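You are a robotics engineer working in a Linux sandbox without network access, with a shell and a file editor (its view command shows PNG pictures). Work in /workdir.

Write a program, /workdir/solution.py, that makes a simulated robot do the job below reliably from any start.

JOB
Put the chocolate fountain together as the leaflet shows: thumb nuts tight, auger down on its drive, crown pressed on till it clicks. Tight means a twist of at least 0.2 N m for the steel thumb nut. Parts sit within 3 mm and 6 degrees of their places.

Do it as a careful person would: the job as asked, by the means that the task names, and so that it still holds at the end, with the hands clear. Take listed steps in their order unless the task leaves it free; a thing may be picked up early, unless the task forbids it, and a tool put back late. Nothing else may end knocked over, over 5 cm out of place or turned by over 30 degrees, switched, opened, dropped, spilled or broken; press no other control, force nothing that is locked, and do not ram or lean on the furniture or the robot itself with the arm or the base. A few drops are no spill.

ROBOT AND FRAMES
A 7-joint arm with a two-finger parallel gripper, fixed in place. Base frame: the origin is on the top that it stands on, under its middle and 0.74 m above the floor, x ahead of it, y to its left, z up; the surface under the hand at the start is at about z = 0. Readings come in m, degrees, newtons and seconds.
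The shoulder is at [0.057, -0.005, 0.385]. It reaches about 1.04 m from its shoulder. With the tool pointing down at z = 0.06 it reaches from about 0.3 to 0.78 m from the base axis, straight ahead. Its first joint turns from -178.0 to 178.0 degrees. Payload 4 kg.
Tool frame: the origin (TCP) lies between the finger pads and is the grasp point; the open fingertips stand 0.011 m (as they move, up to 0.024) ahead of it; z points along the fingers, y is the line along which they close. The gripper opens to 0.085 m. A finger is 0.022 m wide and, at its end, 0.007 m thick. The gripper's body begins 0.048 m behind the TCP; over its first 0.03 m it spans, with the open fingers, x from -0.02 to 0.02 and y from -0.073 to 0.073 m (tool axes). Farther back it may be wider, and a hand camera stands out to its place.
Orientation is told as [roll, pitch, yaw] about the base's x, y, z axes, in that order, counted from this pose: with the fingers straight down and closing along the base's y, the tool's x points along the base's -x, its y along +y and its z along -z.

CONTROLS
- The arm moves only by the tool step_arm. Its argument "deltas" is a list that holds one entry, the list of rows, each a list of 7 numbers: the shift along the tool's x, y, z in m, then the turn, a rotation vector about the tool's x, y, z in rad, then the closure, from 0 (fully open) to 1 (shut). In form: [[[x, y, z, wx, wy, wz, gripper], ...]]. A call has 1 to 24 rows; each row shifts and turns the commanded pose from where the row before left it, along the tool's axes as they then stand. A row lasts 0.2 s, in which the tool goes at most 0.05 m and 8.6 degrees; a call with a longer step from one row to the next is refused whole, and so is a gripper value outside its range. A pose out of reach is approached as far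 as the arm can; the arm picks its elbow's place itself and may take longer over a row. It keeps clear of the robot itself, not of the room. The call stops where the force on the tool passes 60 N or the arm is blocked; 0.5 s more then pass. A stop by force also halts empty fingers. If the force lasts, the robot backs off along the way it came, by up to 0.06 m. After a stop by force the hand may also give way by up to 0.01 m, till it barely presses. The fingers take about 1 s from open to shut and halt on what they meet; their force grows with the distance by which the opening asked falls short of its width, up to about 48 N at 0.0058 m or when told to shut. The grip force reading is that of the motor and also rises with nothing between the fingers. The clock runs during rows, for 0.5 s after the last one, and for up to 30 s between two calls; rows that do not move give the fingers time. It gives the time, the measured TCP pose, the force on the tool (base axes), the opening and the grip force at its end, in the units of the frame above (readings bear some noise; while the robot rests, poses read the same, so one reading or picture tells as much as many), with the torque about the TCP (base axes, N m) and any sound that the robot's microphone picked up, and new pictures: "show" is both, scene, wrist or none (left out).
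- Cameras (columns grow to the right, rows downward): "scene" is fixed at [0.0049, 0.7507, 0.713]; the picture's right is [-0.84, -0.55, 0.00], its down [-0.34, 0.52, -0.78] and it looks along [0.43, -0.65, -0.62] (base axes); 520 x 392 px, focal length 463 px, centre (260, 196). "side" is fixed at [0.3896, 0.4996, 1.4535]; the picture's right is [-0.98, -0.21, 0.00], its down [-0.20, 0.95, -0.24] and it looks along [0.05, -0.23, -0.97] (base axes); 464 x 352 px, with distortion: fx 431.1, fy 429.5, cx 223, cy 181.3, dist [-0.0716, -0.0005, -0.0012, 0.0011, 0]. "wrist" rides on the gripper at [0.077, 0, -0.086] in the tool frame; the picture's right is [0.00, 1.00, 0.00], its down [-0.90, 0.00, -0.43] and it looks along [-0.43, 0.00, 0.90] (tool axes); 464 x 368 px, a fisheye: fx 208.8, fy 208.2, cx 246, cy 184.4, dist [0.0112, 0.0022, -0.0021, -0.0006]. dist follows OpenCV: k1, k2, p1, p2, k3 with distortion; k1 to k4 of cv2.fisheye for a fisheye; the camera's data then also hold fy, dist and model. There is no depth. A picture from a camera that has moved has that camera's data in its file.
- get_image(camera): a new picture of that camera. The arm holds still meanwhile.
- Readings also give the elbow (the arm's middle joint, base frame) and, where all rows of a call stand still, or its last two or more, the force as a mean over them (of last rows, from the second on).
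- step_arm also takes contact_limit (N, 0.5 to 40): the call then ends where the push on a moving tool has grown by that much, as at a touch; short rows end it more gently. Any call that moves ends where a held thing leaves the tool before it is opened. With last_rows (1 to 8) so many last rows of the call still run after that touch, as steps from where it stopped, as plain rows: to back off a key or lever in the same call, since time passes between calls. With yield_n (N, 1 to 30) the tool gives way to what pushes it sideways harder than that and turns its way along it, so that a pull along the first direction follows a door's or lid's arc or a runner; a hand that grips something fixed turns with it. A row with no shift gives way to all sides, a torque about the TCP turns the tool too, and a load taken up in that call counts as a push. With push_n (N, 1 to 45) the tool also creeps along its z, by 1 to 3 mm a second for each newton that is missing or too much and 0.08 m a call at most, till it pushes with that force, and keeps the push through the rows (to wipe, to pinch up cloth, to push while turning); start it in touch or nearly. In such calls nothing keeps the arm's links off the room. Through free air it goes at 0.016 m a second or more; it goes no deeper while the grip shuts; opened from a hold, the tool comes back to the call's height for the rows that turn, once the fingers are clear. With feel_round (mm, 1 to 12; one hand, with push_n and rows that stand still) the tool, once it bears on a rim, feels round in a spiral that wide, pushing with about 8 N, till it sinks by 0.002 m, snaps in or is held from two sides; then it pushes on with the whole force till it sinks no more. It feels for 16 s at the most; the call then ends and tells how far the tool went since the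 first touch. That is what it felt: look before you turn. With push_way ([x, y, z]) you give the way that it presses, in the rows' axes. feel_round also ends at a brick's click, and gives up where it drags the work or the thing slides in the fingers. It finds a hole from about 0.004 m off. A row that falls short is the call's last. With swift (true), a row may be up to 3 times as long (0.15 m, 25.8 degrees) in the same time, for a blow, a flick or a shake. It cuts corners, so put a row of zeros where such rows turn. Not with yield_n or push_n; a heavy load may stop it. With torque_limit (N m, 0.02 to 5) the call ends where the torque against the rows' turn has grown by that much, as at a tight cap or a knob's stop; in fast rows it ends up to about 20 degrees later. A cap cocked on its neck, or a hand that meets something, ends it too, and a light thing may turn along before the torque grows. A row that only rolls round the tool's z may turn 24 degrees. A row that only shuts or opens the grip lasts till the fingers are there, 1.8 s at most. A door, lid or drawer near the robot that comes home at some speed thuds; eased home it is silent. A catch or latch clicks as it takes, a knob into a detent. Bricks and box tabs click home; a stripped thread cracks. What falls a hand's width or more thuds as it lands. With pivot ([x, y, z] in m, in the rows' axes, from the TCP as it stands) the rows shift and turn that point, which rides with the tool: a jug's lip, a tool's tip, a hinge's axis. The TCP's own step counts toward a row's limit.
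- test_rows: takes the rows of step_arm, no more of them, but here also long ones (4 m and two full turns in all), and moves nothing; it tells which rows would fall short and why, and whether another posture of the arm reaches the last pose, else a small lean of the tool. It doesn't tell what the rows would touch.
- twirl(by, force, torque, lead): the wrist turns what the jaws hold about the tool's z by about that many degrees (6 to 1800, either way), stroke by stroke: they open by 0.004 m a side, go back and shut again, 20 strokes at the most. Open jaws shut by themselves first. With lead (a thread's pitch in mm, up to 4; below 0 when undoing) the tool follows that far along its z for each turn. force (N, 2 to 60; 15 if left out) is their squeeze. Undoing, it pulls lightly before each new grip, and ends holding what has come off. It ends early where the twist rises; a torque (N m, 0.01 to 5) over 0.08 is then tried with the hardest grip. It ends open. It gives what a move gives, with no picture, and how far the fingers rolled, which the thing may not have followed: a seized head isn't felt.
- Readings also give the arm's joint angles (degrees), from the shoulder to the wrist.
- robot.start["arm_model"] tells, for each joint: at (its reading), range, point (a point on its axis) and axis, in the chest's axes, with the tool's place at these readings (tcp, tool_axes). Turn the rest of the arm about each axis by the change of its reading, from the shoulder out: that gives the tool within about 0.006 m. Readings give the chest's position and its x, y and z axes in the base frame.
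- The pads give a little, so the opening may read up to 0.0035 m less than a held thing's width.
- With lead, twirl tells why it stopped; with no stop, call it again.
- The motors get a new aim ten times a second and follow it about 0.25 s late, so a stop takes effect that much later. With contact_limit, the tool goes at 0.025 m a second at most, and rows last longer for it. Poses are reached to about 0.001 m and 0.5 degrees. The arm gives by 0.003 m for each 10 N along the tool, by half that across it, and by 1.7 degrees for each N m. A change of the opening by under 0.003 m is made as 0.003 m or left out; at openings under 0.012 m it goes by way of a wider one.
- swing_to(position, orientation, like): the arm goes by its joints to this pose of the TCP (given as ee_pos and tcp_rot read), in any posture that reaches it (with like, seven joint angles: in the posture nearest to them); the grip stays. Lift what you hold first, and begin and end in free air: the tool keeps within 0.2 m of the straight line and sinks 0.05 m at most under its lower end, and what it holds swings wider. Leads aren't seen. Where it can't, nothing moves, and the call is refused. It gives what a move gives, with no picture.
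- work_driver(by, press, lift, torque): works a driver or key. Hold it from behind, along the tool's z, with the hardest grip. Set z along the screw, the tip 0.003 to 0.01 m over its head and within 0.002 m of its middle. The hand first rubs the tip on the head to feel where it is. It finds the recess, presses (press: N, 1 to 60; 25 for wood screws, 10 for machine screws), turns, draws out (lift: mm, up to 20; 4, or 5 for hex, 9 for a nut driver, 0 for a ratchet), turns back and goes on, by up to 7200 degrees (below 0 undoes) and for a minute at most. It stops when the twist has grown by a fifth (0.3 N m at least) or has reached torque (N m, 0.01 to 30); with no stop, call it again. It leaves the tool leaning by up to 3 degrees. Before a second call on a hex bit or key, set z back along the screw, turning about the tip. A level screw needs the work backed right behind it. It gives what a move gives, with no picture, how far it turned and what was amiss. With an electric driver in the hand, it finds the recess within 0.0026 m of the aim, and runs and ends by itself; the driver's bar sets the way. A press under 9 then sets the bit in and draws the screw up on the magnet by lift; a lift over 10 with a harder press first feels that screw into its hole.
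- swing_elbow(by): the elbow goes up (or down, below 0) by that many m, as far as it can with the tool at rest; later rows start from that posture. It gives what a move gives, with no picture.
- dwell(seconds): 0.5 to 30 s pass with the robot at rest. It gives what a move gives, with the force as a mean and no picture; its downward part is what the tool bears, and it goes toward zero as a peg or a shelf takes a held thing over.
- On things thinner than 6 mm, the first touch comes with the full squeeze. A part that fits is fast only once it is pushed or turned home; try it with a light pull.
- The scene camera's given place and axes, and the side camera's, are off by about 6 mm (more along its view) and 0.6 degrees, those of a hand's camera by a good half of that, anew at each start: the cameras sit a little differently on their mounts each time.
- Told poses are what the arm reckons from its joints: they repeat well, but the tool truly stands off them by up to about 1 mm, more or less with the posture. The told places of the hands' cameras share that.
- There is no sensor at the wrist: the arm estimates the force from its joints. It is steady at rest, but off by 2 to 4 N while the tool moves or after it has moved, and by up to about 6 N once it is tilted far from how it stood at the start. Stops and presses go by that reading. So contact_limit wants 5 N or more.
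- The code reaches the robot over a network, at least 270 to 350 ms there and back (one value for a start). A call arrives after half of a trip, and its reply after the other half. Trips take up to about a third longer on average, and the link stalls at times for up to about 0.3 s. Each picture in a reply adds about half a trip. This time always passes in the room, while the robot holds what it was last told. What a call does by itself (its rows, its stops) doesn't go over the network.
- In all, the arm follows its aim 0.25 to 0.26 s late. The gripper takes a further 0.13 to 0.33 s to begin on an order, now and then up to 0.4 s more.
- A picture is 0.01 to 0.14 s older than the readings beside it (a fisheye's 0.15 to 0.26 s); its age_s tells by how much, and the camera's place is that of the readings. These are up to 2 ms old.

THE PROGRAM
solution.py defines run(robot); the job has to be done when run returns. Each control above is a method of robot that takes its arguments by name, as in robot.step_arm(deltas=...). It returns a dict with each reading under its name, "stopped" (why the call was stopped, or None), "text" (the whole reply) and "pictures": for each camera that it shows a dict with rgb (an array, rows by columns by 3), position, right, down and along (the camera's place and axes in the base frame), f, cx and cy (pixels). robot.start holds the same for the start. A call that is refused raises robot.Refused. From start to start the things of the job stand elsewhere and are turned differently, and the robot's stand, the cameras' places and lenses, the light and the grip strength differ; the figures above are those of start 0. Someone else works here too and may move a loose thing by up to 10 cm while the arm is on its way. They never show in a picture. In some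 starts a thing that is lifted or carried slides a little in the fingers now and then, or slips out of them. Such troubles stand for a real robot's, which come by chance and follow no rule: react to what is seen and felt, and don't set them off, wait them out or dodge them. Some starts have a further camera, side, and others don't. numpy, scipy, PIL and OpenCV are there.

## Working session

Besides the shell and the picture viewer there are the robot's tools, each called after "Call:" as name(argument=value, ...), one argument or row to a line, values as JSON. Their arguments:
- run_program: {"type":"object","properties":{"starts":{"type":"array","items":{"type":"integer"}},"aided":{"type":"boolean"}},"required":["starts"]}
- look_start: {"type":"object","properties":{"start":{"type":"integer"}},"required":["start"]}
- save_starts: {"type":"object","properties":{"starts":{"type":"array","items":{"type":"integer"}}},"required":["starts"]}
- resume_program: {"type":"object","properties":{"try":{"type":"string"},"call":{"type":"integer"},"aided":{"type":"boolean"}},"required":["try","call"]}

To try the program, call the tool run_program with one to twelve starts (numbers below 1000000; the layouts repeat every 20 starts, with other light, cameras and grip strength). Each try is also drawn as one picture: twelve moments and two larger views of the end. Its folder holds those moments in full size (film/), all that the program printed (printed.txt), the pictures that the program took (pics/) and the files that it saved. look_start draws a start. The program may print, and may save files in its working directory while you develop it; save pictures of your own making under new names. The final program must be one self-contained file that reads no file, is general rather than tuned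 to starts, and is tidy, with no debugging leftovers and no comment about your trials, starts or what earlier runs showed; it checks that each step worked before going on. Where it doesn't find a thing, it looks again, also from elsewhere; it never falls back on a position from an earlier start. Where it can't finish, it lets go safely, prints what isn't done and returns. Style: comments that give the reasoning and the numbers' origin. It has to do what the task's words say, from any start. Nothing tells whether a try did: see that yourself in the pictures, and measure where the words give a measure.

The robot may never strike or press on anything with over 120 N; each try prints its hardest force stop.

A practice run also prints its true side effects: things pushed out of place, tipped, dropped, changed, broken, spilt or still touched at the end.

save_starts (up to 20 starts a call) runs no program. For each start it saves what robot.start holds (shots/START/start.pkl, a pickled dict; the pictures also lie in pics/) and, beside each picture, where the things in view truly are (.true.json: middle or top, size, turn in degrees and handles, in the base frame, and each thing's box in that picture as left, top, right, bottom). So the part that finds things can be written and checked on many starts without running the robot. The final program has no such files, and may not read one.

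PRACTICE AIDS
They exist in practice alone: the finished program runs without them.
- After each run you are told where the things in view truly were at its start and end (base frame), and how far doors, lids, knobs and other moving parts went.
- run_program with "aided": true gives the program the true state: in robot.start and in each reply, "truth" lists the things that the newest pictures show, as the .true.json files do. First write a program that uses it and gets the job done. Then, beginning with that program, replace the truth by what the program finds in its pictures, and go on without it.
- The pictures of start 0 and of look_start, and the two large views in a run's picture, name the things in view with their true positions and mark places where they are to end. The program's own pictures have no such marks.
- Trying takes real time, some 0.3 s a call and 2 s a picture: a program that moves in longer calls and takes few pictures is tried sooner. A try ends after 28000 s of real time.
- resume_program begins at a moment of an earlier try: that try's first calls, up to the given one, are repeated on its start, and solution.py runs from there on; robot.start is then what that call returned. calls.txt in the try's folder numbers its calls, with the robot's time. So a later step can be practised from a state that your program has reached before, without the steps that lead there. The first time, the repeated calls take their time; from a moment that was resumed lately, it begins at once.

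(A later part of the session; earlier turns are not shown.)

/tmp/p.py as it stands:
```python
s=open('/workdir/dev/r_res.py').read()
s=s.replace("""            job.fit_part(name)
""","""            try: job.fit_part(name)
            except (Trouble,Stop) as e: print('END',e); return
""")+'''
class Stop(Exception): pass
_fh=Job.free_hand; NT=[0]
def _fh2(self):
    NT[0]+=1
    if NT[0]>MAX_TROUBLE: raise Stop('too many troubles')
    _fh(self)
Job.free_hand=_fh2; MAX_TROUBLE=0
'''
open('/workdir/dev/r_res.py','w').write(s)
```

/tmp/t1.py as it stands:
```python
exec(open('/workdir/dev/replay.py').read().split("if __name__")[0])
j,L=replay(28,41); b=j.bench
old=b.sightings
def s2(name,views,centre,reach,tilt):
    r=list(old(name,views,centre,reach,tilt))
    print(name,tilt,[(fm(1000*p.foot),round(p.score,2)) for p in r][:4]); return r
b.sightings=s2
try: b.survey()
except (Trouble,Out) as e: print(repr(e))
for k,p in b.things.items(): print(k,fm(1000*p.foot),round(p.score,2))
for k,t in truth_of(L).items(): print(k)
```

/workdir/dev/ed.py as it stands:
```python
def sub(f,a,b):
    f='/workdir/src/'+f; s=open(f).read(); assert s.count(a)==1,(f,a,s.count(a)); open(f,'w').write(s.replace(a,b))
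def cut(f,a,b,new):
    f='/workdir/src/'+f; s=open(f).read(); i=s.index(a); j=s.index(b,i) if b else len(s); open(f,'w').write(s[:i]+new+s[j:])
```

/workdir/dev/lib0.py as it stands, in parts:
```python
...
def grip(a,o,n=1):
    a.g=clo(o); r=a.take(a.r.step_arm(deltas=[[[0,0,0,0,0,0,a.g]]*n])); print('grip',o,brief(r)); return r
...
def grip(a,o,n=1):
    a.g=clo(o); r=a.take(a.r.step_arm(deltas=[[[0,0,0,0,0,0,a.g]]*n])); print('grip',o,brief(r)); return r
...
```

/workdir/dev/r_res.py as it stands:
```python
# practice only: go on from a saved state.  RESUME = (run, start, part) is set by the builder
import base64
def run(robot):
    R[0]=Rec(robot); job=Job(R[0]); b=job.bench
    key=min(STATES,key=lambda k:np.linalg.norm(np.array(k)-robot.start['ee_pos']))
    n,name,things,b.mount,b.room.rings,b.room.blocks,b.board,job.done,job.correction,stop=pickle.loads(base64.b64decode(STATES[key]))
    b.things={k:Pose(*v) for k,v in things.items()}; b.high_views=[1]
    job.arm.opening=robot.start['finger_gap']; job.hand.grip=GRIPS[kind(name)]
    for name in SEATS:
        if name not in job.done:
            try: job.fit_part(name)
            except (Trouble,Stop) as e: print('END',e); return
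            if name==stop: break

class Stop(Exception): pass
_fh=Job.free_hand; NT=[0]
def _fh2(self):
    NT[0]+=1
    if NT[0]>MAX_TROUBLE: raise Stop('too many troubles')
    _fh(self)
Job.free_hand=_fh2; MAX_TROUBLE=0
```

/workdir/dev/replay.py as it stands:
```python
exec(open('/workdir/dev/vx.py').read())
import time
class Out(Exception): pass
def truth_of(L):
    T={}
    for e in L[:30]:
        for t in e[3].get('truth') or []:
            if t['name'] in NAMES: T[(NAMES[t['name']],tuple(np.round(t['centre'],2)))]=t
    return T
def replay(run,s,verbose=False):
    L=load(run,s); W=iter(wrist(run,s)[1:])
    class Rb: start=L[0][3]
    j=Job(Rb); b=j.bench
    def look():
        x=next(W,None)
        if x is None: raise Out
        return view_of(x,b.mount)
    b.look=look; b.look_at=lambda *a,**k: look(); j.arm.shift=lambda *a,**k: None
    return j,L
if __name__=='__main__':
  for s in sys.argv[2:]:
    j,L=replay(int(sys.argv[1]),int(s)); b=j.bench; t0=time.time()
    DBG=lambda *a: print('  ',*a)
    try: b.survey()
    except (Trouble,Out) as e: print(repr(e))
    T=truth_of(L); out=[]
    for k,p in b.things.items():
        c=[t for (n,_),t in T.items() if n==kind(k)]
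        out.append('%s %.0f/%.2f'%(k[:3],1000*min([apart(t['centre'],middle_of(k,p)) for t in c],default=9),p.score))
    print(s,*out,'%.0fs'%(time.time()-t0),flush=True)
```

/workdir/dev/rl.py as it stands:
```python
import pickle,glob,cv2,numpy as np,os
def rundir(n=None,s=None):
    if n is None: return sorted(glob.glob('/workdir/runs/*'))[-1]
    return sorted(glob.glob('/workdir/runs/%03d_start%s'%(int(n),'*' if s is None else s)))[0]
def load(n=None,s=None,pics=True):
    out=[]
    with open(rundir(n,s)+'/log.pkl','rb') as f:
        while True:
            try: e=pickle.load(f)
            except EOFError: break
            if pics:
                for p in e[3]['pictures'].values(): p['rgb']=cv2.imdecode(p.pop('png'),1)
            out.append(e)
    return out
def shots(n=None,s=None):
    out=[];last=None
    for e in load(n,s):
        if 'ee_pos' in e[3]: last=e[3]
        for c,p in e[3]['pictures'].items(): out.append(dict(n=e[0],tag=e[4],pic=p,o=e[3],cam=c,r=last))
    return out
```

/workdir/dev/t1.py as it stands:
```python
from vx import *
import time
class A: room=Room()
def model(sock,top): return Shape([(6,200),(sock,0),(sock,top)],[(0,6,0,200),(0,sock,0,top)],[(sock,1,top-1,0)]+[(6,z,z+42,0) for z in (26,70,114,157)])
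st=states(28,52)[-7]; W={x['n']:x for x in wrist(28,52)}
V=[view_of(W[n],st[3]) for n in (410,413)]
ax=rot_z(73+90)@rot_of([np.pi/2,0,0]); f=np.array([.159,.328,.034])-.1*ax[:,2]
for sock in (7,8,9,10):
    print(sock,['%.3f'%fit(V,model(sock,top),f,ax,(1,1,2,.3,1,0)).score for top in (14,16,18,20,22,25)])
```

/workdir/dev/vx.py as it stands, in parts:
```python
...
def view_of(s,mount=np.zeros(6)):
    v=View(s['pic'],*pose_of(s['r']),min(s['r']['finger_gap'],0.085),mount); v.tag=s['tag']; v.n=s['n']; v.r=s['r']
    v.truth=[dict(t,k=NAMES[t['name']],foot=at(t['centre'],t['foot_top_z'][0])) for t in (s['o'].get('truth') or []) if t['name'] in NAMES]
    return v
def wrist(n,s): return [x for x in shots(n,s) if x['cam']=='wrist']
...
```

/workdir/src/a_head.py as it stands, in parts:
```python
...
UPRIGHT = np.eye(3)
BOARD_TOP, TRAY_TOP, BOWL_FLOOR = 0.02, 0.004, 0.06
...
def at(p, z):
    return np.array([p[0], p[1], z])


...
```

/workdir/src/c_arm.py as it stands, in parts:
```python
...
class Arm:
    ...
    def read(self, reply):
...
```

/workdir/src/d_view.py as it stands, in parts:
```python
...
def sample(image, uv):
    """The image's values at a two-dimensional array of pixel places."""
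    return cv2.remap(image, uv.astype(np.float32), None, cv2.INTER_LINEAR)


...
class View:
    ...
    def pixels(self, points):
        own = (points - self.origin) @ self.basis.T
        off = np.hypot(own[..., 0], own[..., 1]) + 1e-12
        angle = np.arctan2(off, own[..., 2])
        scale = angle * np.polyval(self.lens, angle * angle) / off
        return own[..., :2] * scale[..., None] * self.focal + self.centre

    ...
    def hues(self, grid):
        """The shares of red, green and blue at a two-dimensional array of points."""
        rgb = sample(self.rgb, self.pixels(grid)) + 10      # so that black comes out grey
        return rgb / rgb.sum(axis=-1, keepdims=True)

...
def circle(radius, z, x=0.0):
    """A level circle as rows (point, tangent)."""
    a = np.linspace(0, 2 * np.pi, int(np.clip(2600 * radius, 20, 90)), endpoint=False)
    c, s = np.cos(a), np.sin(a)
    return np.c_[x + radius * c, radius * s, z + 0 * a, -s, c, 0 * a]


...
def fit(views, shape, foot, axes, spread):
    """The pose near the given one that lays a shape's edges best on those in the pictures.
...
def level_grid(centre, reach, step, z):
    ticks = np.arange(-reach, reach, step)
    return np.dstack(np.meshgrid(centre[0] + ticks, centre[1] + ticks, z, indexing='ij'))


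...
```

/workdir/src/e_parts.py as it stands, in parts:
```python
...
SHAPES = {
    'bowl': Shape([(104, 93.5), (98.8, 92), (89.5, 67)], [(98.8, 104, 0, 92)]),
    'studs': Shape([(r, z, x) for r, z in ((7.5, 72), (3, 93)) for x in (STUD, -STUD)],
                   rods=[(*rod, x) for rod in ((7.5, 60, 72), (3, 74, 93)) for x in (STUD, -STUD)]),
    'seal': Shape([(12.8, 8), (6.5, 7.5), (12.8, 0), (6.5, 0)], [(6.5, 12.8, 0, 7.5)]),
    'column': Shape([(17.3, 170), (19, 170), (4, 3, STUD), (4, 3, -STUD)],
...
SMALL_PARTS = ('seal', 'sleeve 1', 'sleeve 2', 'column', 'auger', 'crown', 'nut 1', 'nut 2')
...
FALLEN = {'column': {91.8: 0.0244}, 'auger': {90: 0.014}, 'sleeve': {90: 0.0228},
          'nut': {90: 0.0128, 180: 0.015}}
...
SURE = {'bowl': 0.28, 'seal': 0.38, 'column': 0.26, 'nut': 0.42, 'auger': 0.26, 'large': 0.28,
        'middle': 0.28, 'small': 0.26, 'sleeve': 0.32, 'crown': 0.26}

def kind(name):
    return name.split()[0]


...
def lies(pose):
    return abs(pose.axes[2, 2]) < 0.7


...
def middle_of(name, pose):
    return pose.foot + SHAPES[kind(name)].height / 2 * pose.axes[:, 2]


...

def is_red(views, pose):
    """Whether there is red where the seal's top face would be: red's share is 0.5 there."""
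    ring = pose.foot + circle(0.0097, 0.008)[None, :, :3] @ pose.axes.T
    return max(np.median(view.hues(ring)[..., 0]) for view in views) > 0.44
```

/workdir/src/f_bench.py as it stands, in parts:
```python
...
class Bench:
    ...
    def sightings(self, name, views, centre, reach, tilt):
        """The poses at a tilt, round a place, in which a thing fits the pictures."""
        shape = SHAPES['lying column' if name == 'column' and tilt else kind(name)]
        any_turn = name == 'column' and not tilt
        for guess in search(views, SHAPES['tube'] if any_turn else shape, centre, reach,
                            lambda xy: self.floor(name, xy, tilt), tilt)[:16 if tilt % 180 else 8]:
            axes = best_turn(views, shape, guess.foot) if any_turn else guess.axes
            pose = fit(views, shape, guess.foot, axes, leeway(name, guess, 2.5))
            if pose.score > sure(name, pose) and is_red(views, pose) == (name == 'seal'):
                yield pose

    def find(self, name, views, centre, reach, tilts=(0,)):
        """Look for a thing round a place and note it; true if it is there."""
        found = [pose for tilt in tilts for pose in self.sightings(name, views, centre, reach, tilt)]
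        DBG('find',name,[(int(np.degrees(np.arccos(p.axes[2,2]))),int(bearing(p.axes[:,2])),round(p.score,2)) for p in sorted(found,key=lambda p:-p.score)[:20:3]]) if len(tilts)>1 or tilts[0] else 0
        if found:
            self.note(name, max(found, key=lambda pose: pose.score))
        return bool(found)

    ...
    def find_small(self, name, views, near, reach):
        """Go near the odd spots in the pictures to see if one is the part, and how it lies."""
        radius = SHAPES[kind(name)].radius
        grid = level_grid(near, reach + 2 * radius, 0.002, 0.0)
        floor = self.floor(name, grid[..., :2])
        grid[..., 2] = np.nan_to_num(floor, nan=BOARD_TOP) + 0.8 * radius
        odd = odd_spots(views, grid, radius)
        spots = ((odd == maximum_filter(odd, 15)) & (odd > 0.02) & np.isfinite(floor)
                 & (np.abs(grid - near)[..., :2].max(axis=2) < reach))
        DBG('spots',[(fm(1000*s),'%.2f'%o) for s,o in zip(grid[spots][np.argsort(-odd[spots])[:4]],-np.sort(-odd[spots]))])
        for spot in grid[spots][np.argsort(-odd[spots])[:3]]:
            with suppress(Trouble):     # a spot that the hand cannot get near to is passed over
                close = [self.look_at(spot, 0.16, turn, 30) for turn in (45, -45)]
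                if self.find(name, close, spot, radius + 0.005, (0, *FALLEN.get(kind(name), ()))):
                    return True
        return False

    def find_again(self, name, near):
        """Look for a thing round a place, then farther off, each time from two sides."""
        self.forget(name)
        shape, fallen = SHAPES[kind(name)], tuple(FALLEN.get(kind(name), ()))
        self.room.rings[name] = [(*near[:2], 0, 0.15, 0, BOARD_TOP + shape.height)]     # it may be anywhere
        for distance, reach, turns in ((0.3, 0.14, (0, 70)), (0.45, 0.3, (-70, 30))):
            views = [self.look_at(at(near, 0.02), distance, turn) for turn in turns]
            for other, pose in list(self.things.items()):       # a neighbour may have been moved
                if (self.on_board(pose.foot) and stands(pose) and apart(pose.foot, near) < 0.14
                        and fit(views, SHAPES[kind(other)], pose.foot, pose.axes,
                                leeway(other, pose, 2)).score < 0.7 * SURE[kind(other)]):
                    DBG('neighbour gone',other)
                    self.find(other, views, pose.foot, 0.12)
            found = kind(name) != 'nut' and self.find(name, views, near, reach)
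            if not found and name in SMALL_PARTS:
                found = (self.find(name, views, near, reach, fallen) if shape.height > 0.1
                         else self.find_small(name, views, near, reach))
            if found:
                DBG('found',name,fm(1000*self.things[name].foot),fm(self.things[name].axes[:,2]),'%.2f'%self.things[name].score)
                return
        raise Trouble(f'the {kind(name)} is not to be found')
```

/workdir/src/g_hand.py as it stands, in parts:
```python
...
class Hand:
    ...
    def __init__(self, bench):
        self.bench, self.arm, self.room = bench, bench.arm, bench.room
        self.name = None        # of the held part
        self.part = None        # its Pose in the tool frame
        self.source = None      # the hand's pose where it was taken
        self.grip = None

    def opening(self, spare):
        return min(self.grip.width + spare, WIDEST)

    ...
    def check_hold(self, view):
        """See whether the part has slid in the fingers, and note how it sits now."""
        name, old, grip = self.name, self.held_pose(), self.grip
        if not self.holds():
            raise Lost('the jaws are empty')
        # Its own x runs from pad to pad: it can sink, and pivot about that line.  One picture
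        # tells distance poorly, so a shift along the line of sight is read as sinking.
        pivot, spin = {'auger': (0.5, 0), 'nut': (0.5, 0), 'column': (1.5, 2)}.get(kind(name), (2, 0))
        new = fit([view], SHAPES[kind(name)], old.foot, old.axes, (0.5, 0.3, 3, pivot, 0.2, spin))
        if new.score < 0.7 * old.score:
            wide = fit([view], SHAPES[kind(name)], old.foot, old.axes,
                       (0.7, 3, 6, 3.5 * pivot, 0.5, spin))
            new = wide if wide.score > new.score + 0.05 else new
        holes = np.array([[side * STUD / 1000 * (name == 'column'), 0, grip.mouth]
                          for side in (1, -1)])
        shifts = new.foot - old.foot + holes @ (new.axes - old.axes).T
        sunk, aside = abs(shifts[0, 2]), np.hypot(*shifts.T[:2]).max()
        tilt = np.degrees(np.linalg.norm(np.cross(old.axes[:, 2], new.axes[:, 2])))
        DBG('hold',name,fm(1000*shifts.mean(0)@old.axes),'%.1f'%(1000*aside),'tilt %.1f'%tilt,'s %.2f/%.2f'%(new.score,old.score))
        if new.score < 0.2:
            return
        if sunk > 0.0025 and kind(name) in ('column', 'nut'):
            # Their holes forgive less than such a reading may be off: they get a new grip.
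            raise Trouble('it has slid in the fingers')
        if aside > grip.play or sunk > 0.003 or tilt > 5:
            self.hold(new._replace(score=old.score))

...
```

View /workdir/v/a.png

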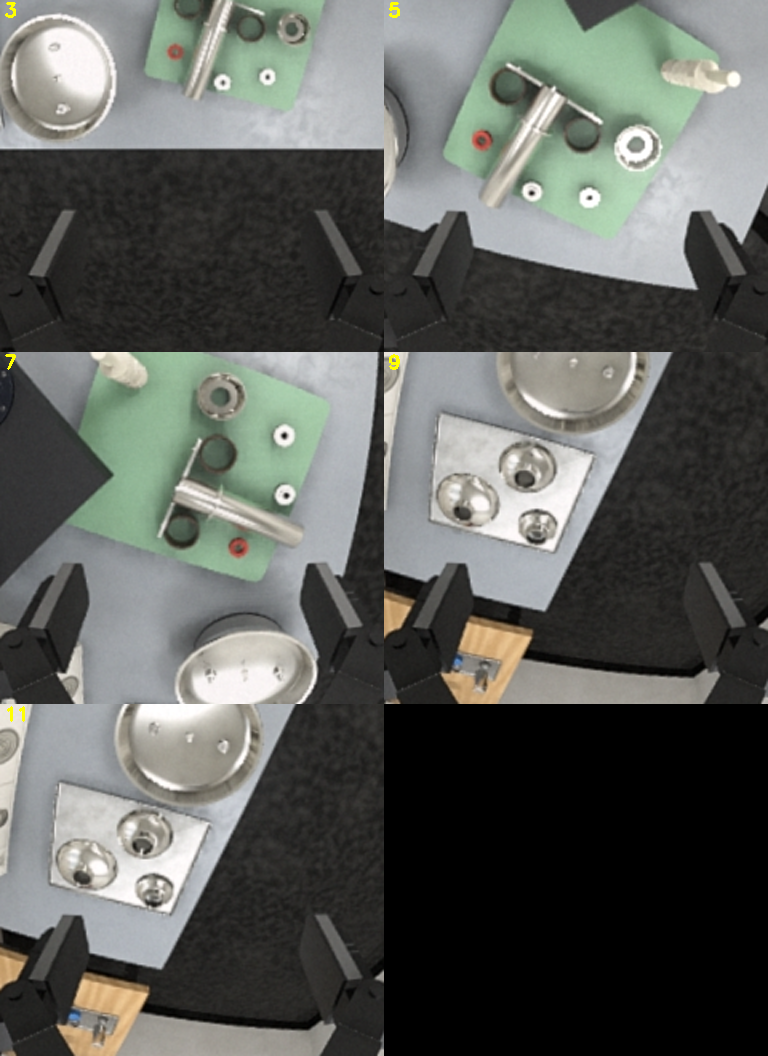

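```bash
cd /workdir && cp -r src src_v3 && cat > /tmp/e1.py <<'E'
exec(open('/workdir/dev/ed.py').read())
cut('e_parts.py','def is_red(',None,'''def right_colour(name, views, pose):
    """Whether the colours at a pose go with a part: edges alone take one ring for another."""
    def ring(radius, z):
        return pose.foot + circle(radius, z)[None, :, :3] @ pose.axes.T

    if kind(name) == 'sleeve':
        # Its dark rim has about half the brightness of the picture's light parts; steel has more.
        shades = [np.median(sample(view.rgb, view.pixels(ring(0.0214, 0.022))))
                  / np.percentile(view.rgb, 90) for view in views]
        if min(shades) > 0.63:
            return False
    # Red makes up half of the colour of the seal's top face, and a third of anything grey.
    red = max(np.median(view.hues(ring(0.0097, 0.008))[..., 0]) for view in views) > 0.44
    return red == (name == 'seal')


''')
sub('f_bench.py',"and is_red(views, pose) == (name == 'seal'):","and right_colour(name, views, pose):")
E
python3 /tmp/e1.py && cat > /tmp/t2.py <<'E'
exec(open('/workdir/dev/replay.py').read().split("if __name__")[0])
import os
def shade(views,pose):
    ring=pose.foot + circle(0.0214,0.022)[None, :, :3] @ pose.axes.T
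    return [round(float(np.median(sample(v.rgb, v.pixels(ring)))/ np.percentile(v.rgb, 90)),2) for v in views]
for d in sorted(glob.glob('/workdir/runs/02[0128]_start*'))+sorted(glob.glob('/workdir/runs/01[6-9]_start*')):
    run,s=os.path.basename(d).split('_start'); run=int(run); s=int(s)
    try:
        L=load(run,s); W=wrist(run,s)[1:]
    except Exception as e: continue
    T=truth_of(L)
    if not T or len(W)<4: continue
    out=[]
    for v in [view_of(x) for x in W[1:3]]:
        for (n,_),t in T.items():
            if n in('sleeve','crown'):
                p=fit([v],SHAPES['sleeve'],at(t['centre'],0.02),UPRIGHT,(4,4,0,0,0,0))
                out.append('%s %.2f/%.2f'%(n[0],p.score,shade([v],p)[0]))
        out.append('|')
    print(run,s,*out,flush=True)
E
python3 /tmp/t2.py
```

```text
20 40 s 0.48/0.43 s 0.47/0.45 c 0.37/1.04 | s 0.56/0.47 s 0.49/0.47 c 0.29/0.79 |
20 43 s 0.47/0.38 s 0.41/0.38 c 0.34/1.03 | s 0.54/0.44 s 0.45/0.41 c 0.26/0.79 |
20 44 s 0.45/0.43 s 0.39/0.42 c 0.29/1.06 | s 0.49/0.47 s 0.44/0.44 c 0.23/0.79 |
20 45 s 0.43/0.44 s 0.44/0.43 c 0.32/0.93 | s 0.51/0.47 s 0.46/0.45 c 0.24/0.71 |
20 46 s 0.47/0.42 s 0.44/0.42 c 0.41/0.94 | s 0.53/0.48 s 0.44/0.46 c 0.25/0.75 |
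20 47 s 0.47/0.42 s 0.46/0.45 c 0.43/0.97 | s 0.55/0.47 s 0.49/0.47 c 0.26/0.80 |
20 48 s 0.48/0.43 s 0.43/0.45 c 0.34/1.11 | s 0.52/0.47 s 0.49/0.47 c 0.26/0.75 |
20 50 s 0.46/0.44 s 0.43/0.43 c 0.40/1.00 | s 0.50/0.47 s 0.48/0.45 c 0.24/0.72 |
20 51 s 0.52/0.47 s 0.46/0.47 c 0.40/0.90 | s 0.53/0.45 s 0.49/0.46 c 0.26/0.71 |
20 52 s 0.50/0.45 s 0.45/0.44 c 0.43/0.97 | s 0.55/0.48 s 0.48/0.47 c 0.26/0.73 |
20 53 s 0.44/0.42 s 0.43/0.44 c 0.38/0.97 | s 0.50/0.48 s 0.46/0.48 c 0.27/0.81 |
21 21 s 0.33/0.39 s 0.32/0.44 c 0.27/1.04 | s 0.39/0.46 s 0.33/0.43 c 0.23/0.74 |
21 41 s 0.31/0.41 s 0.33/0.48 c 0.31/1.05 | s 0.43/0.43 s 0.35/0.40 c 0.21/0.70 |
22 21 s 0.31/0.40 s 0.31/0.44 c 0.31/1.00 | s 0.38/0.40 s 0.32/0.43 c 0.21/0.79 |
22 42 s 0.47/0.45 s 0.44/0.46 c 0.36/1.06 | s 0.53/0.47 s 0.49/0.47 c 0.29/0.82 |
22 44 s 0.45/0.44 s 0.42/0.42 c 0.30/1.07 | s 0.48/0.47 s 0.46/0.44 c 0.22/0.80 |
22 50 s 0.46/0.45 s 0.43/0.45 c 0.41/0.99 | s 0.51/0.47 s 0.48/0.45 c 0.25/0.80 |
28 41 s 0.32/0.40 s 0.35/0.47 c 0.32/1.04 | s 0.43/0.44 s 0.36/0.41 c 0.22/0.75 |
28 47 s 0.49/0.43 s 0.43/0.45 c 0.40/1.01 | s 0.56/0.48 s 0.49/0.46 c 0.26/0.76 |
28 48 s 0.49/0.42 s 0.45/0.46 c 0.35/1.08 | s 0.51/0.47 s 0.48/0.47 c 0.26/0.74 |
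28 50 s 0.45/0.44 s 0.44/0.43 c 0.40/0.97 | s 0.51/0.47 s 0.46/0.46 c 0.26/0.71 |
28 52 s 0.50/0.45 s 0.45/0.45 c 0.41/0.94 | s 0.54/0.47 s 0.48/0.47 c 0.24/0.73 |
28 53 s 0.45/0.42 s 0.44/0.43 c 0.39/0.93 | s 0.51/0.48 s 0.46/0.47 c 0.26/0.83 |
17 0 s 0.49/0.42 s 0.55/0.45 c 0.19/0.00 | s 0.00/0.00 s 0.00/0.00 c 0.00/0.00 |
17 10 s 0.50/0.44 s 0.54/0.42 c 0.22/0.69 | s 0.00/0.00 s 0.00/0.00 c 0.00/0.00 |
17 7 s 0.46/0.46 s 0.53/0.47 c 0.22/0.76 | s 0.00/0.00 s 0.00/0.00 c 0.00/0.00 |
17 9 s 0.50/0.40 s 0.54/0.40 c 0.20/0.66 | s 0.00/0.00 s 0.00/0.00 c 0.00/0.00 |
18 40 s 0.48/0.42 s 0.48/0.45 c 0.35/1.13 | s 0.57/0.47 s 0.51/0.47 c 0.30/0.79 |
18 51 s 0.51/0.47 s 0.45/0.47 c 0.38/0.85 | s 0.53/0.46 s 0.49/0.46 c 0.27/0.71 |
19 40 s 0.47/0.43 s 0.47/0.44 c 0.36/1.05 | s 0.56/0.48 s 0.50/0.48 c 0.32/0.78 |
19 49 s 0.43/0.43 s 0.43/0.40 c 0.27/1.10 | s 0.52/0.44 s 0.44/0.42 c 0.24/0.84 |
19 50 s 0.45/0.44 s 0.43/0.44 c 0.42/0.92 | s 0.50/0.47 s 0.49/0.44 c 0.25/0.71 |
19 51 s 0.50/0.47 s 0.46/0.46 c 0.37/0.85 | s 0.55/0.46 s 0.48/0.46 c 0.24/0.72 |
```

```bash
cd /workdir && cat > /tmp/e2.py <<'E'
exec(open('/workdir/dev/ed.py').read())
sub('e_parts.py',"'sleeve': 0.32, 'crown'","'sleeve': 0.29, 'crown'")
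sub('f_bench.py','''        for spot in grid[spots][np.argsort(-odd[spots])[:3]]:
''','''        for spot in guesses + list(grid[spots][np.argsort(-odd[spots])[:3]]):
''')
sub('f_bench.py','''        radius = SHAPES[kind(name)].radius
        grid = level_grid(near, reach + 2 * radius, 0.002, 0.0)
''','''        guesses = [middle_of(name, self.things.pop(name))] if name in self.things else []
        radius = SHAPES[kind(name)].radius
        grid = level_grid(near, reach + 2 * radius, 0.002, 0.0)
''')
sub('f_bench.py','''        """Go near the odd spots in the pictures to see if one is the part, and how it lies."""
''','''        """Go near its noted place and the pictures' odd spots to see if and how a part lies there."""
''')
sub('f_bench.py','''            found = kind(name) != 'nut' and self.find(name, views, near, reach)
            if not found and name in SMALL_PARTS:
                found = (self.find(name, views, near, reach, fallen) if shape.height > 0.1
                         else self.find_small(name, views, near, reach))
''','''            found = self.find(name, views, near, reach)
            if name in ('column', 'auger'):
                found = found or self.find(name, views, near, reach, tuple(FALLEN[name]))
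            elif name in SMALL_PARTS and (not found or kind(name) == 'nut'):
                # From afar, a nut looks much the same whichever way it lies.
                found = self.find_small(name, views, near, reach)
''')
sub('f_bench.py','''        shape, fallen = SHAPES[kind(name)], tuple(FALLEN.get(kind(name), ()))
        self.room.rings[name] = [(*near[:2], 0, 0.15, 0, BOARD_TOP + shape.height)]     # it may be anywhere
''','''        # Till it is found, the hand keeps above wherever it may stand.
        self.room.rings[name] = [(*near[:2], 0, 0.15, 0, BOARD_TOP + SHAPES[kind(name)].height)]
''')
sub('g_hand.py','''        if sunk > 0.0025 and kind(name) in ('column', 'nut'):
            # Their holes forgive less than such a reading may be off: they get a new grip.
''','''        if sunk > 0.0025 and kind(name) in ('column', 'nut') and self.regripped.count(name) < 2:
            # Their holes forgive less than such a reading may be off: they get a new grip.
            self.regripped.append(name)
''')
sub('g_hand.py','''        self.grip = None

''','''        self.grip = None
        self.regripped = []

''')
E
python3 /tmp/e2.py && python3 /tmp/t1.py 2>&1 | head -22 && ./build.sh dev/hook.py dev/r.py && echo built
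```

```text
bowl 0 [('[462.3 152.4   0.0]', 0.45)]
seal 0 [('[303.1 264.3  20.0]', 0.61)]
sleeve 1 0 [('[185.6 323.2  20.0]', 0.35), ('[231.7 224.5  20.0]', 0.32)]
sleeve 2 0 [('[231.7 224.5  20.0]', 0.32)]
column 0 []
auger 0 [('[ 48.0 307.0   4.0]', 0.5), ('[195.1 261.6   4.0]', 0.27)]
crown 0 [('[132.4 365.6  20.0]', 0.39)]
nut 1 0 [('[219.0 398.3  20.0]', 0.58), ('[280.3 352.9  20.0]', 0.58)]
nut 2 0 [('[219.0 398.3  20.0]', 0.58)]
large 0 [('[631.3 -180.9   4.0]', 0.3)]
middle 0 [('[618.7 -25.9   4.0]', 0.39)]
small 0 [('[750.4 -78.3   4.0]', 0.32)]
column 0 []
column 91.8 [('[183.9 256.3  44.4]', 0.35), ('[184.3 255.4  44.6]', 0.36), ('[179.3 260.9  44.5]', 0.31), ('[326.4 321.8  44.4]', 0.26)]
bowl [462.3 152.4   0.0] 0.45
seal [300.8 260.4  20.0] 0.61
sleeve 1 [183.1 320.1  20.0] 0.35
sleeve 2 [230.0 220.6  20.0] 0.32
auger [ 48.0 307.0   4.0] 0.5
crown [132.4 365.6  20.0] 0.39
nut 1 [280.3 352.9  20.0] 0.58
nut 2 [219.0 398.3  20.0] 0.58
built
```

Call:
run_program(
  starts=[101,103,105,109,114,115],
)

```text
start 101: the program ran to its end; ended at 1305 s after 547 calls; force stops 0; side effects: none; picture: runs/029_start101/film.png
truly, at the start (base frame, m): chocolate fountain base middle [0.46, 0.149, 0.047], turned 49.0 degrees; shaft seal middle [0.301, 0.262, 0.024], turned 121.0 degrees; fountain column middle [0.258, 0.295, 0.042], turned 117.0 degrees; fountain auger middle [0.048, 0.308, 0.104], turned 120.0 degrees; large fountain tier middle [0.628, -0.177, 0.025], turned 136.0 degrees; spacer sleeve middle [0.23, 0.222, 0.032], turned 126.0 degrees; middle fountain tier middle [0.614, -0.022, 0.025], turned 136.0 degrees; spacer sleeve middle [0.184, 0.32, 0.032], turned 122.0 degrees; small fountain tier middle [0.747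, -0.074, 0.025], turned 136.0 degrees; fountain crown middle [0.133, 0.368, 0.034], turned 121.0 degrees; steel thumb nut middle [0.281, 0.354, 0.028], turned -5.0 degrees; steel thumb nut middle [0.219, 0.399, 0.028], turned 121.0 degrees
truly, at the end (base frame, m): chocolate fountain base middle [0.46, 0.148, 0.047], turned 49.0 degrees; shaft seal middle [0.461, 0.149, 0.064], turned 106.0 degrees; fountain column middle [0.46, 0.15, 0.157], turned 49.0 degrees; fountain auger middle [0.46, 0.148, 0.168], turned 142.0 degrees; large fountain tier middle [0.46, 0.149, 0.121], turned 151.0 degrees; spacer sleeve middle [0.46, 0.149, 0.154], turned 157.0 degrees; middle fountain tier middle [0.46, 0.149, 0.164], turned 166.0 degrees; spacer sleeve middle [0.46, 0.149, 0.197], turned 108.0 degrees; small fountain tier middle [0.46, 0.149, 0.207], turned 139.0 degrees; fountain crown middle [0.46, 0.15, 0.246], turned -155.0 degrees; steel thumb nut middle [0.426, 0.109, 0.083], turned -57.0 degrees; steel thumb nut middle [0.494, 0.188, 0.083], turned 30.0 degrees; fountain tray middle [0.637, -0.093, 0.006], turned 136.0 degrees
nut 2: not as it was, looking again
nut 2: it has fallen over, turning it up
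nut 2: it has fallen over, turning it up
The fountain is put together.

start 103: the program ran to its end; ended at 1242 s after 523 calls; force stops 0; side effects: none; picture: runs/029_start103/film.png
truly, at the start (base frame, m): chocolate fountain base middle [0.483, 0.181, 0.047], turned 137.0 degrees; shaft seal middle [0.337, 0.374, 0.024], turned 133.0 degrees; fountain column middle [0.163, 0.274, 0.105], turned 133.0 degrees; fountain auger middle [0.078, 0.366, 0.104], turned 133.0 degrees; large fountain tier middle [0.653, -0.106, 0.025], turned 139.0 degrees; spacer sleeve middle [0.269, 0.314, 0.032], turned 133.0 degrees; middle fountain tier middle [0.632, 0.049, 0.025], turned 139.0 degrees; spacer sleeve middle [0.209, 0.379, 0.032], turned 133.0 degrees; small fountain tier middle [0.767, 0.003, 0.025], turned 139.0 degrees; fountain crown middle [0.149, 0.443, 0.034], turned 133.0 degrees; steel thumb nut middle [0.282, 0.433, 0.028], turned 133.0 degrees; steel thumb nut middle [0.228, 0.491, 0.028], turned 133.0 degrees; fountain tray middle [0.658, -0.021, 0.006], turned 139.0 degrees; fountain parts board middle [0.202, 0.372, 0.01], turned 133.0 degrees
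truly, at the end (base frame, m): chocolate fountain base middle [0.483, 0.181, 0.047], turned 137.0 degrees; shaft seal middle [0.483, 0.18, 0.064], turned 103.0 degrees; fountain column middle [0.483, 0.182, 0.157], turned 137.0 degrees; fountain auger middle [0.483, 0.181, 0.168], turned 49.0 degrees; large fountain tier middle [0.484, 0.182, 0.121], turned 154.0 degrees; spacer sleeve middle [0.483, 0.181, 0.154], turned 118.0 degrees; middle fountain tier middle [0.483, 0.182, 0.164], turned 168.0 degrees; spacer sleeve middle [0.483, 0.181, 0.197], turned 84.0 degrees; small fountain tier middle [0.483, 0.181, 0.207], turned -172.0 degrees; fountain crown middle [0.483, 0.182, 0.246], turned 58.0 degrees; steel thumb nut middle [0.445, 0.217, 0.083], turned -65.0 degrees; steel thumb nut middle [0.521, 0.146, 0.083], turned -20.0 degrees; fountain tray middle [0.658, -0.021, 0.006], turned 139.0 degrees
column: the part slipped out of the fingers
column: the base is not where it was
small: the part slipped out of the fingers
The fountain is put together.

start 105: the program ran to its end; ended at 1024 s after 444 calls; force stops 0; side effects: none; picture: runs/029_start105/film.png
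truly, at the start (base frame, m): chocolate fountain base middle [0.471, 0.09, 0.047], turned -121.0 degrees; shaft seal middle [0.393, 0.286, 0.024], turned 128.0 degrees; fountain column middle [0.212, 0.2, 0.105], turned 128.0 degrees; fountain auger middle [0.135, 0.298, 0.104], turned 128.0 degrees; large fountain tier middle [0.724, -0.191, 0.025], turned 130.0 degrees; spacer sleeve middle [0.321, 0.231, 0.032], turned 128.0 degrees; middle fountain tier middle [0.728, -0.035, 0.025], turned 130.0 degrees; spacer sleeve middle [0.267, 0.3, 0.032], turned 128.0 degrees; small fountain tier middle [0.854, -0.102, 0.025], turned 130.0 degrees; fountain crown middle [0.212, 0.369, 0.034], turned 128.0 degrees; steel thumb nut middle [0.344, 0.348, 0.028], turned 128.0 degrees; steel thumb nut middle [0.294, 0.411, 0.028], turned 128.0 degrees; fountain leaflet middle [0.348, -0.309, 0.133], turned 136.0 degrees; fountain tray middle [0.743, -0.108, 0.006], turned 130.0 degrees
truly, at the end (base frame, m): chocolate fountain base middle [0.471, 0.09, 0.047], turned -121.0 degrees; shaft seal middle [0.472, 0.09, 0.064], turned 83.0 degrees; fountain column middle [0.471, 0.089, 0.157], turned 59.0 degrees; fountain auger middle [0.471, 0.09, 0.168], turned 61.0 degrees; large fountain tier middle [0.471, 0.089, 0.121], turned 130.0 degrees; spacer sleeve middle [0.471, 0.089, 0.153], turned 111.0 degrees; middle fountain tier middle [0.471, 0.089, 0.164], turned 114.0 degrees; spacer sleeve middle [0.471, 0.09, 0.196], turned 112.0 degrees; small fountain tier middle [0.471, 0.09, 0.207], turned 102.0 degrees; fountain crown middle [0.471, 0.089, 0.246], turned -136.0 degrees; steel thumb nut middle [0.498, 0.134, 0.083], turned 169.0 degrees; steel thumb nut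 middle [0.444, 0.045, 0.083], turned -25.0 degrees
The fountain is put together.

start 109: the program ran to its end; ended at 1141 s after 494 calls; force stops 0; side effects: none; picture: runs/029_start109/film.png
truly, at the start (base frame, m): chocolate fountain base middle [0.444, -0.143, 0.047], turned -114.0 degrees; shaft seal middle [0.432, 0.097, 0.024], turned 96.0 degrees; fountain column middle [0.233, 0.121, 0.105], turned 96.0 degrees; fountain auger middle [0.22, 0.245, 0.104], turned 96.0 degrees; large fountain tier middle [0.388, -0.544, 0.025], turned 96.0 degrees; spacer sleeve middle [0.342, 0.089, 0.032], turned 96.0 degrees; middle fountain tier middle [0.478, -0.417, 0.025], turned 96.0 degrees; spacer sleeve middle [0.333, 0.177, 0.032], turned 96.0 degrees; small fountain tier middle [0.545, -0.543, 0.025], turned 96.0 degrees; fountain crown middle [0.323, 0.264, 0.034], turned 96.0 degrees; steel thumb nut middle [0.423, 0.177, 0.028], turned 96.0 degrees; steel thumb nut middle [0.414, 0.256, 0.028], turned 96.0 degrees; fountain tray middle [0.449, -0.486, 0.006], turned 96.0 degrees
truly, at the end (base frame, m): chocolate fountain base middle [0.444, -0.142, 0.047], turned -114.0 degrees; shaft seal middle [0.444, -0.143, 0.064], turned 100.0 degrees; fountain column middle [0.443, -0.143, 0.157], turned 65.0 degrees; fountain auger middle [0.444, -0.142, 0.168], turned 59.0 degrees; large fountain tier middle [0.443, -0.143, 0.121], turned 112.0 degrees; spacer sleeve middle [0.444, -0.143, 0.154], turned 81.0 degrees; middle fountain tier middle [0.444, -0.143, 0.164], turned 111.0 degrees; spacer sleeve middle [0.443, -0.143, 0.197], turned 81.0 degrees; small fountain tier middle [0.444, -0.143, 0.207], turned 94.0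 degrees; fountain crown middle [0.443, -0.143, 0.246], turned 159.0 degrees; steel thumb nut middle [0.422, -0.19, 0.083], turned -66.0 degrees; steel thumb nut middle [0.465, -0.095, 0.083], turned 96.0 degrees
seal: the part slipped out of the fingers
large: the part slipped out of the fingers
The fountain is put together.

start 114: the program ran to its end; ended at 1050 s after 457 calls; force stops 0; side effects: none; picture: runs/029_start114/film.png
truly, at the start (base frame, m): chocolate fountain base middle [0.478, 0.073, 0.047], turned -34.0 degrees; shaft seal middle [0.388, 0.277, 0.024], turned 128.0 degrees; fountain column middle [0.207, 0.192, 0.105], turned 128.0 degrees; fountain auger middle [0.129, 0.29, 0.104], turned 128.0 degrees; large fountain tier middle [0.686, -0.195, 0.025], turned 132.0 degrees; spacer sleeve middle [0.316, 0.223, 0.032], turned 128.0 degrees; middle fountain tier middle [0.683, -0.039, 0.025], turned 132.0 degrees; spacer sleeve middle [0.261, 0.292, 0.032], turned 128.0 degrees; small fountain tier middle [0.812, -0.101, 0.025], turned 132.0 degrees; fountain crown middle [0.207, 0.361, 0.034], turned 128.0 degrees; steel thumb nut middle [0.338, 0.34, 0.028], turned 128.0 degrees; steel thumb nut middle [0.289, 0.403, 0.028], turned 128.0 degrees; fountain parts board middle [0.254, 0.286, 0.01], turned 128.0 degrees
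truly, at the end (base frame, m): chocolate fountain base middle [0.477, 0.073, 0.047], turned -33.0 degrees; shaft seal middle [0.478, 0.073, 0.064], turned 84.0 degrees; fountain column middle [0.478, 0.073, 0.157], turned 147.0 degrees; fountain auger middle [0.477, 0.073, 0.168], turned 53.0 degrees; large fountain tier middle [0.478, 0.072, 0.121], turned 117.0 degrees; spacer sleeve middle [0.478, 0.072, 0.154], turned 113.0 degrees; middle fountain tier middle [0.478, 0.072, 0.164], turned 117.0 degrees; spacer sleeve middle [0.478, 0.072, 0.197], turned 113.0 degrees; small fountain tier middle [0.478, 0.072, 0.207], turned 117.0 degrees; fountain crown middle [0.478, 0.073, 0.246], turned -141.0 degrees; steel thumb nut middle [0.521, 0.044, 0.083], turned 14.0 degrees; steel thumb nut middle [0.434, 0.101, 0.083], turned -92.0 degrees; fountain tray middle [0.701, -0.111, 0.006], turned 132.0 degrees; fountain leaflet middle [0.384, -0.277, 0.133], turned 117.0 degrees
The fountain is put together.

start 115: the program ran to its end; ended at 1366 s after 585 calls; force stops 1, the hardest at 82 N; side effects: none; picture: runs/029_start115/film.png
truly, at the start (base frame, m): chocolate fountain base middle [0.44, 0.082, 0.047], turned 162.0 degrees; shaft seal middle [0.328, 0.269, 0.024], turned 131.0 degrees; fountain column middle [0.152, 0.174, 0.105], turned 131.0 degrees; fountain auger middle [0.07, 0.268, 0.104], turned 131.0 degrees; large fountain tier middle [0.669, -0.199, 0.025], turned 134.0 degrees; spacer sleeve middle [0.259, 0.211, 0.032], turned 131.0 degrees; middle fountain tier middle [0.661, -0.043, 0.025], turned 134.0 degrees; spacer sleeve middle [0.201, 0.277, 0.032], turned 131.0 degrees; small fountain tier middle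 [0.792, -0.101, 0.025], turned 134.0 degrees; fountain crown middle [0.143, 0.343, 0.034], turned 131.0 degrees; steel thumb nut middle [0.275, 0.329, 0.028], turned 131.0 degrees; steel thumb nut middle [0.222, 0.389, 0.028], turned 131.0 degrees; fountain parts board middle [0.194, 0.27, 0.01], turned 131.0 degrees
truly, at the end (base frame, m): chocolate fountain base middle [0.44, 0.082, 0.047], turned 162.0 degrees; shaft seal middle [0.441, 0.082, 0.064], turned 57.0 degrees; fountain column middle [0.44, 0.083, 0.157], turned 162.0 degrees; fountain auger middle [0.44, 0.083, 0.168], turned 72.0 degrees; large fountain tier middle [0.44, 0.082, 0.121], turned 119.0 degrees; spacer sleeve middle [0.439, 0.083, 0.154], turned 132.0 degrees; middle fountain tier middle [0.44, 0.082, 0.164], turned 134.0 degrees; spacer sleeve middle [0.44, 0.083, 0.197], turned 116.0 degrees; small fountain tier middle [0.44, 0.082, 0.207], turned 116.0 degrees; fountain crown middle [0.44, 0.083, 0.246], turned -162.0 degrees; steel thumb nut middle [0.391, 0.098, 0.083], turned 83.0 degrees; steel thumb nut middle [0.49, 0.067, 0.083], turned 20.0 degrees; fountain leaflet middle [0.362, -0.24, 0.133], turned 132.0 degrees; fountain tray middle [0.681, -0.115, 0.006], turned 134.0 degrees
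column: the part slipped out of the fingers
column: stopped in row 2: the force on the tool passed its limit at 82 N (the readings are from after the stop); the commanded pose is now the measured one
nut 2: the part slipped out of the fingers
The fountain is put together.
```

```bash
cd /workdir; cat dev/p.py | head -20; sed -n '/== column/,/== nut 1/p' runs/029_start115/dbg.txt; echo; sed -n '/== column/,/== nut 1/p' runs/029_start103/dbg.txt
```

```text
import sys; sys.path.insert(0,'/workdir/dev')
from rl import *
n,s,a,b=sys.argv[1],sys.argv[2],int(sys.argv[3]),int(sys.argv[4])
for e in load(n,s,False):
    if a<=e[0]<=b:
        o=e[3]; kw=e[2]
        if 'ee_pos' not in o: print(e[0],e[1]); continue
        t=[l for l in o['text'].split('\n') if not l.startswith(('chest','elbow','joint','clock','ee_pos','tcp_rot','ft_','finger','gripper','mean','truth'))]
        k={x:v for x,v in kw.items() if x not in('deltas','position','orientation','like','push_way')}
        print(e[0],e[1][:5],len(kw['deltas'][0]) if 'deltas' in kw else '',k or '',f"t{o['clock']} p{o['ee_pos']} r{o['tcp_rot']} F{o['ft_force']} M{o['ft_torque']} g{o['finger_gap']} {o['gripper_force']}",(' | '.join(t))[:int(sys.argv[5]) if len(sys.argv)>5 else 60])
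60 == column 123.8
63 there column [-1.1 0.5 0.0] 0.48
66 there column [0.4 0.4 0.0] 0.50
70 TROUBLE the part slipped out of the fingers
78 found column [157.9 148.4 20.0] [0.0 0.0 1.0] 0.35
83 there column [-0.9 -1.1 0.0] 0.50
86 there column [0.2 0.3 0.0] 0.43
90 TROUBLE stopped in row 2: the force on the tool passed its limit at 82 N (the readings are from after the stop); the commanded pose is now the measured one
98 base moved [-0.2 -0.2] turn -0.2 0.49
104 found column [183.7 109.7 20.0] [0.0 0.0 1.0] 0.47
107 there column [0.4 -0.4 0.0] 0.50
110 there column [-1.0 -0.6 0.0] 0.46
116 hold column [-0.4 -0.4 0.2] 0.7 tilt 0.3 s 0.51/0.47
116 base [0.7 -0.5] 0.49
118 hold column [-0.4 -0.4 -0.9] 0.6 tilt 0.4 s 0.49/0.47
120 enter column [0.0 0.0] stop 88.2 [1.2 2.4 -4.7]
123 hold column [-0.5 -0.3 0.2] 0.7 tilt 0.4 s 0.49/0.47
125 enter column [1.4 0.8] stop 88.1 [1.5 0.4 -6.6]
128 hold column [-0.7 -0.4 -0.5] 1.0 tilt 0.5 s 0.47/0.47
130 enter column [-1.4 -0.8] stop 78.0 [2.0 0.3 -4.4]
131 down column stop -0.3 [0.9 0.5 -3.2]
136 base [0.4 -1.3] 0.52
136 seen column [-0.1 -0.7 -2.3] 0.42
136 == nut 1 292.1

66 == column 131.1
69 there column [-0.1 -0.7 0.0] 0.53
72 there column [-1.0 0.9 0.0] 0.52
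76 TROUBLE the part slipped out of the fingers
83 found column [165.5 280.0 20.0] [0.0 0.0 1.0] 0.50
88 there column [-0.7 -0.4 0.0] 0.51
91 there column [-0.5 0.4 0.0] 0.54
98 hold column [-0.2 0.0 0.8] 0.2 tilt 0.1 s 0.50/0.53
98 base [0.2 0.3] 0.20
98 TROUBLE the base is not where it was
111 base moved [4.3 4.6] turn -6.3 0.52
117 found column [165.4 281.1 20.0] [0.0 0.0 1.0] 0.51
122 there column [-0.9 -0.4 0.0] 0.53
125 there column [-0.2 0.1 0.0] 0.54
132 hold column [-0.4 0.2 -2.3] 3.7 tilt 0.1 s 0.50/0.53
132 base [0.1 -0.1] 0.46
134 hold column [0.2 -0.5 -1.1] 0.6 tilt 0.4 s 0.41/0.53
136 enter column [0.0 0.0] stop 78.6 [-0.6 -0.1 -2.8]
137 down column stop 0.8 [-0.2 -0.3 -3.0]
142 base [0.5 -0.1] 0.42
142 seen column [0.6 0.5 -1.5] 0.38
142 == nut 1 305.2
```

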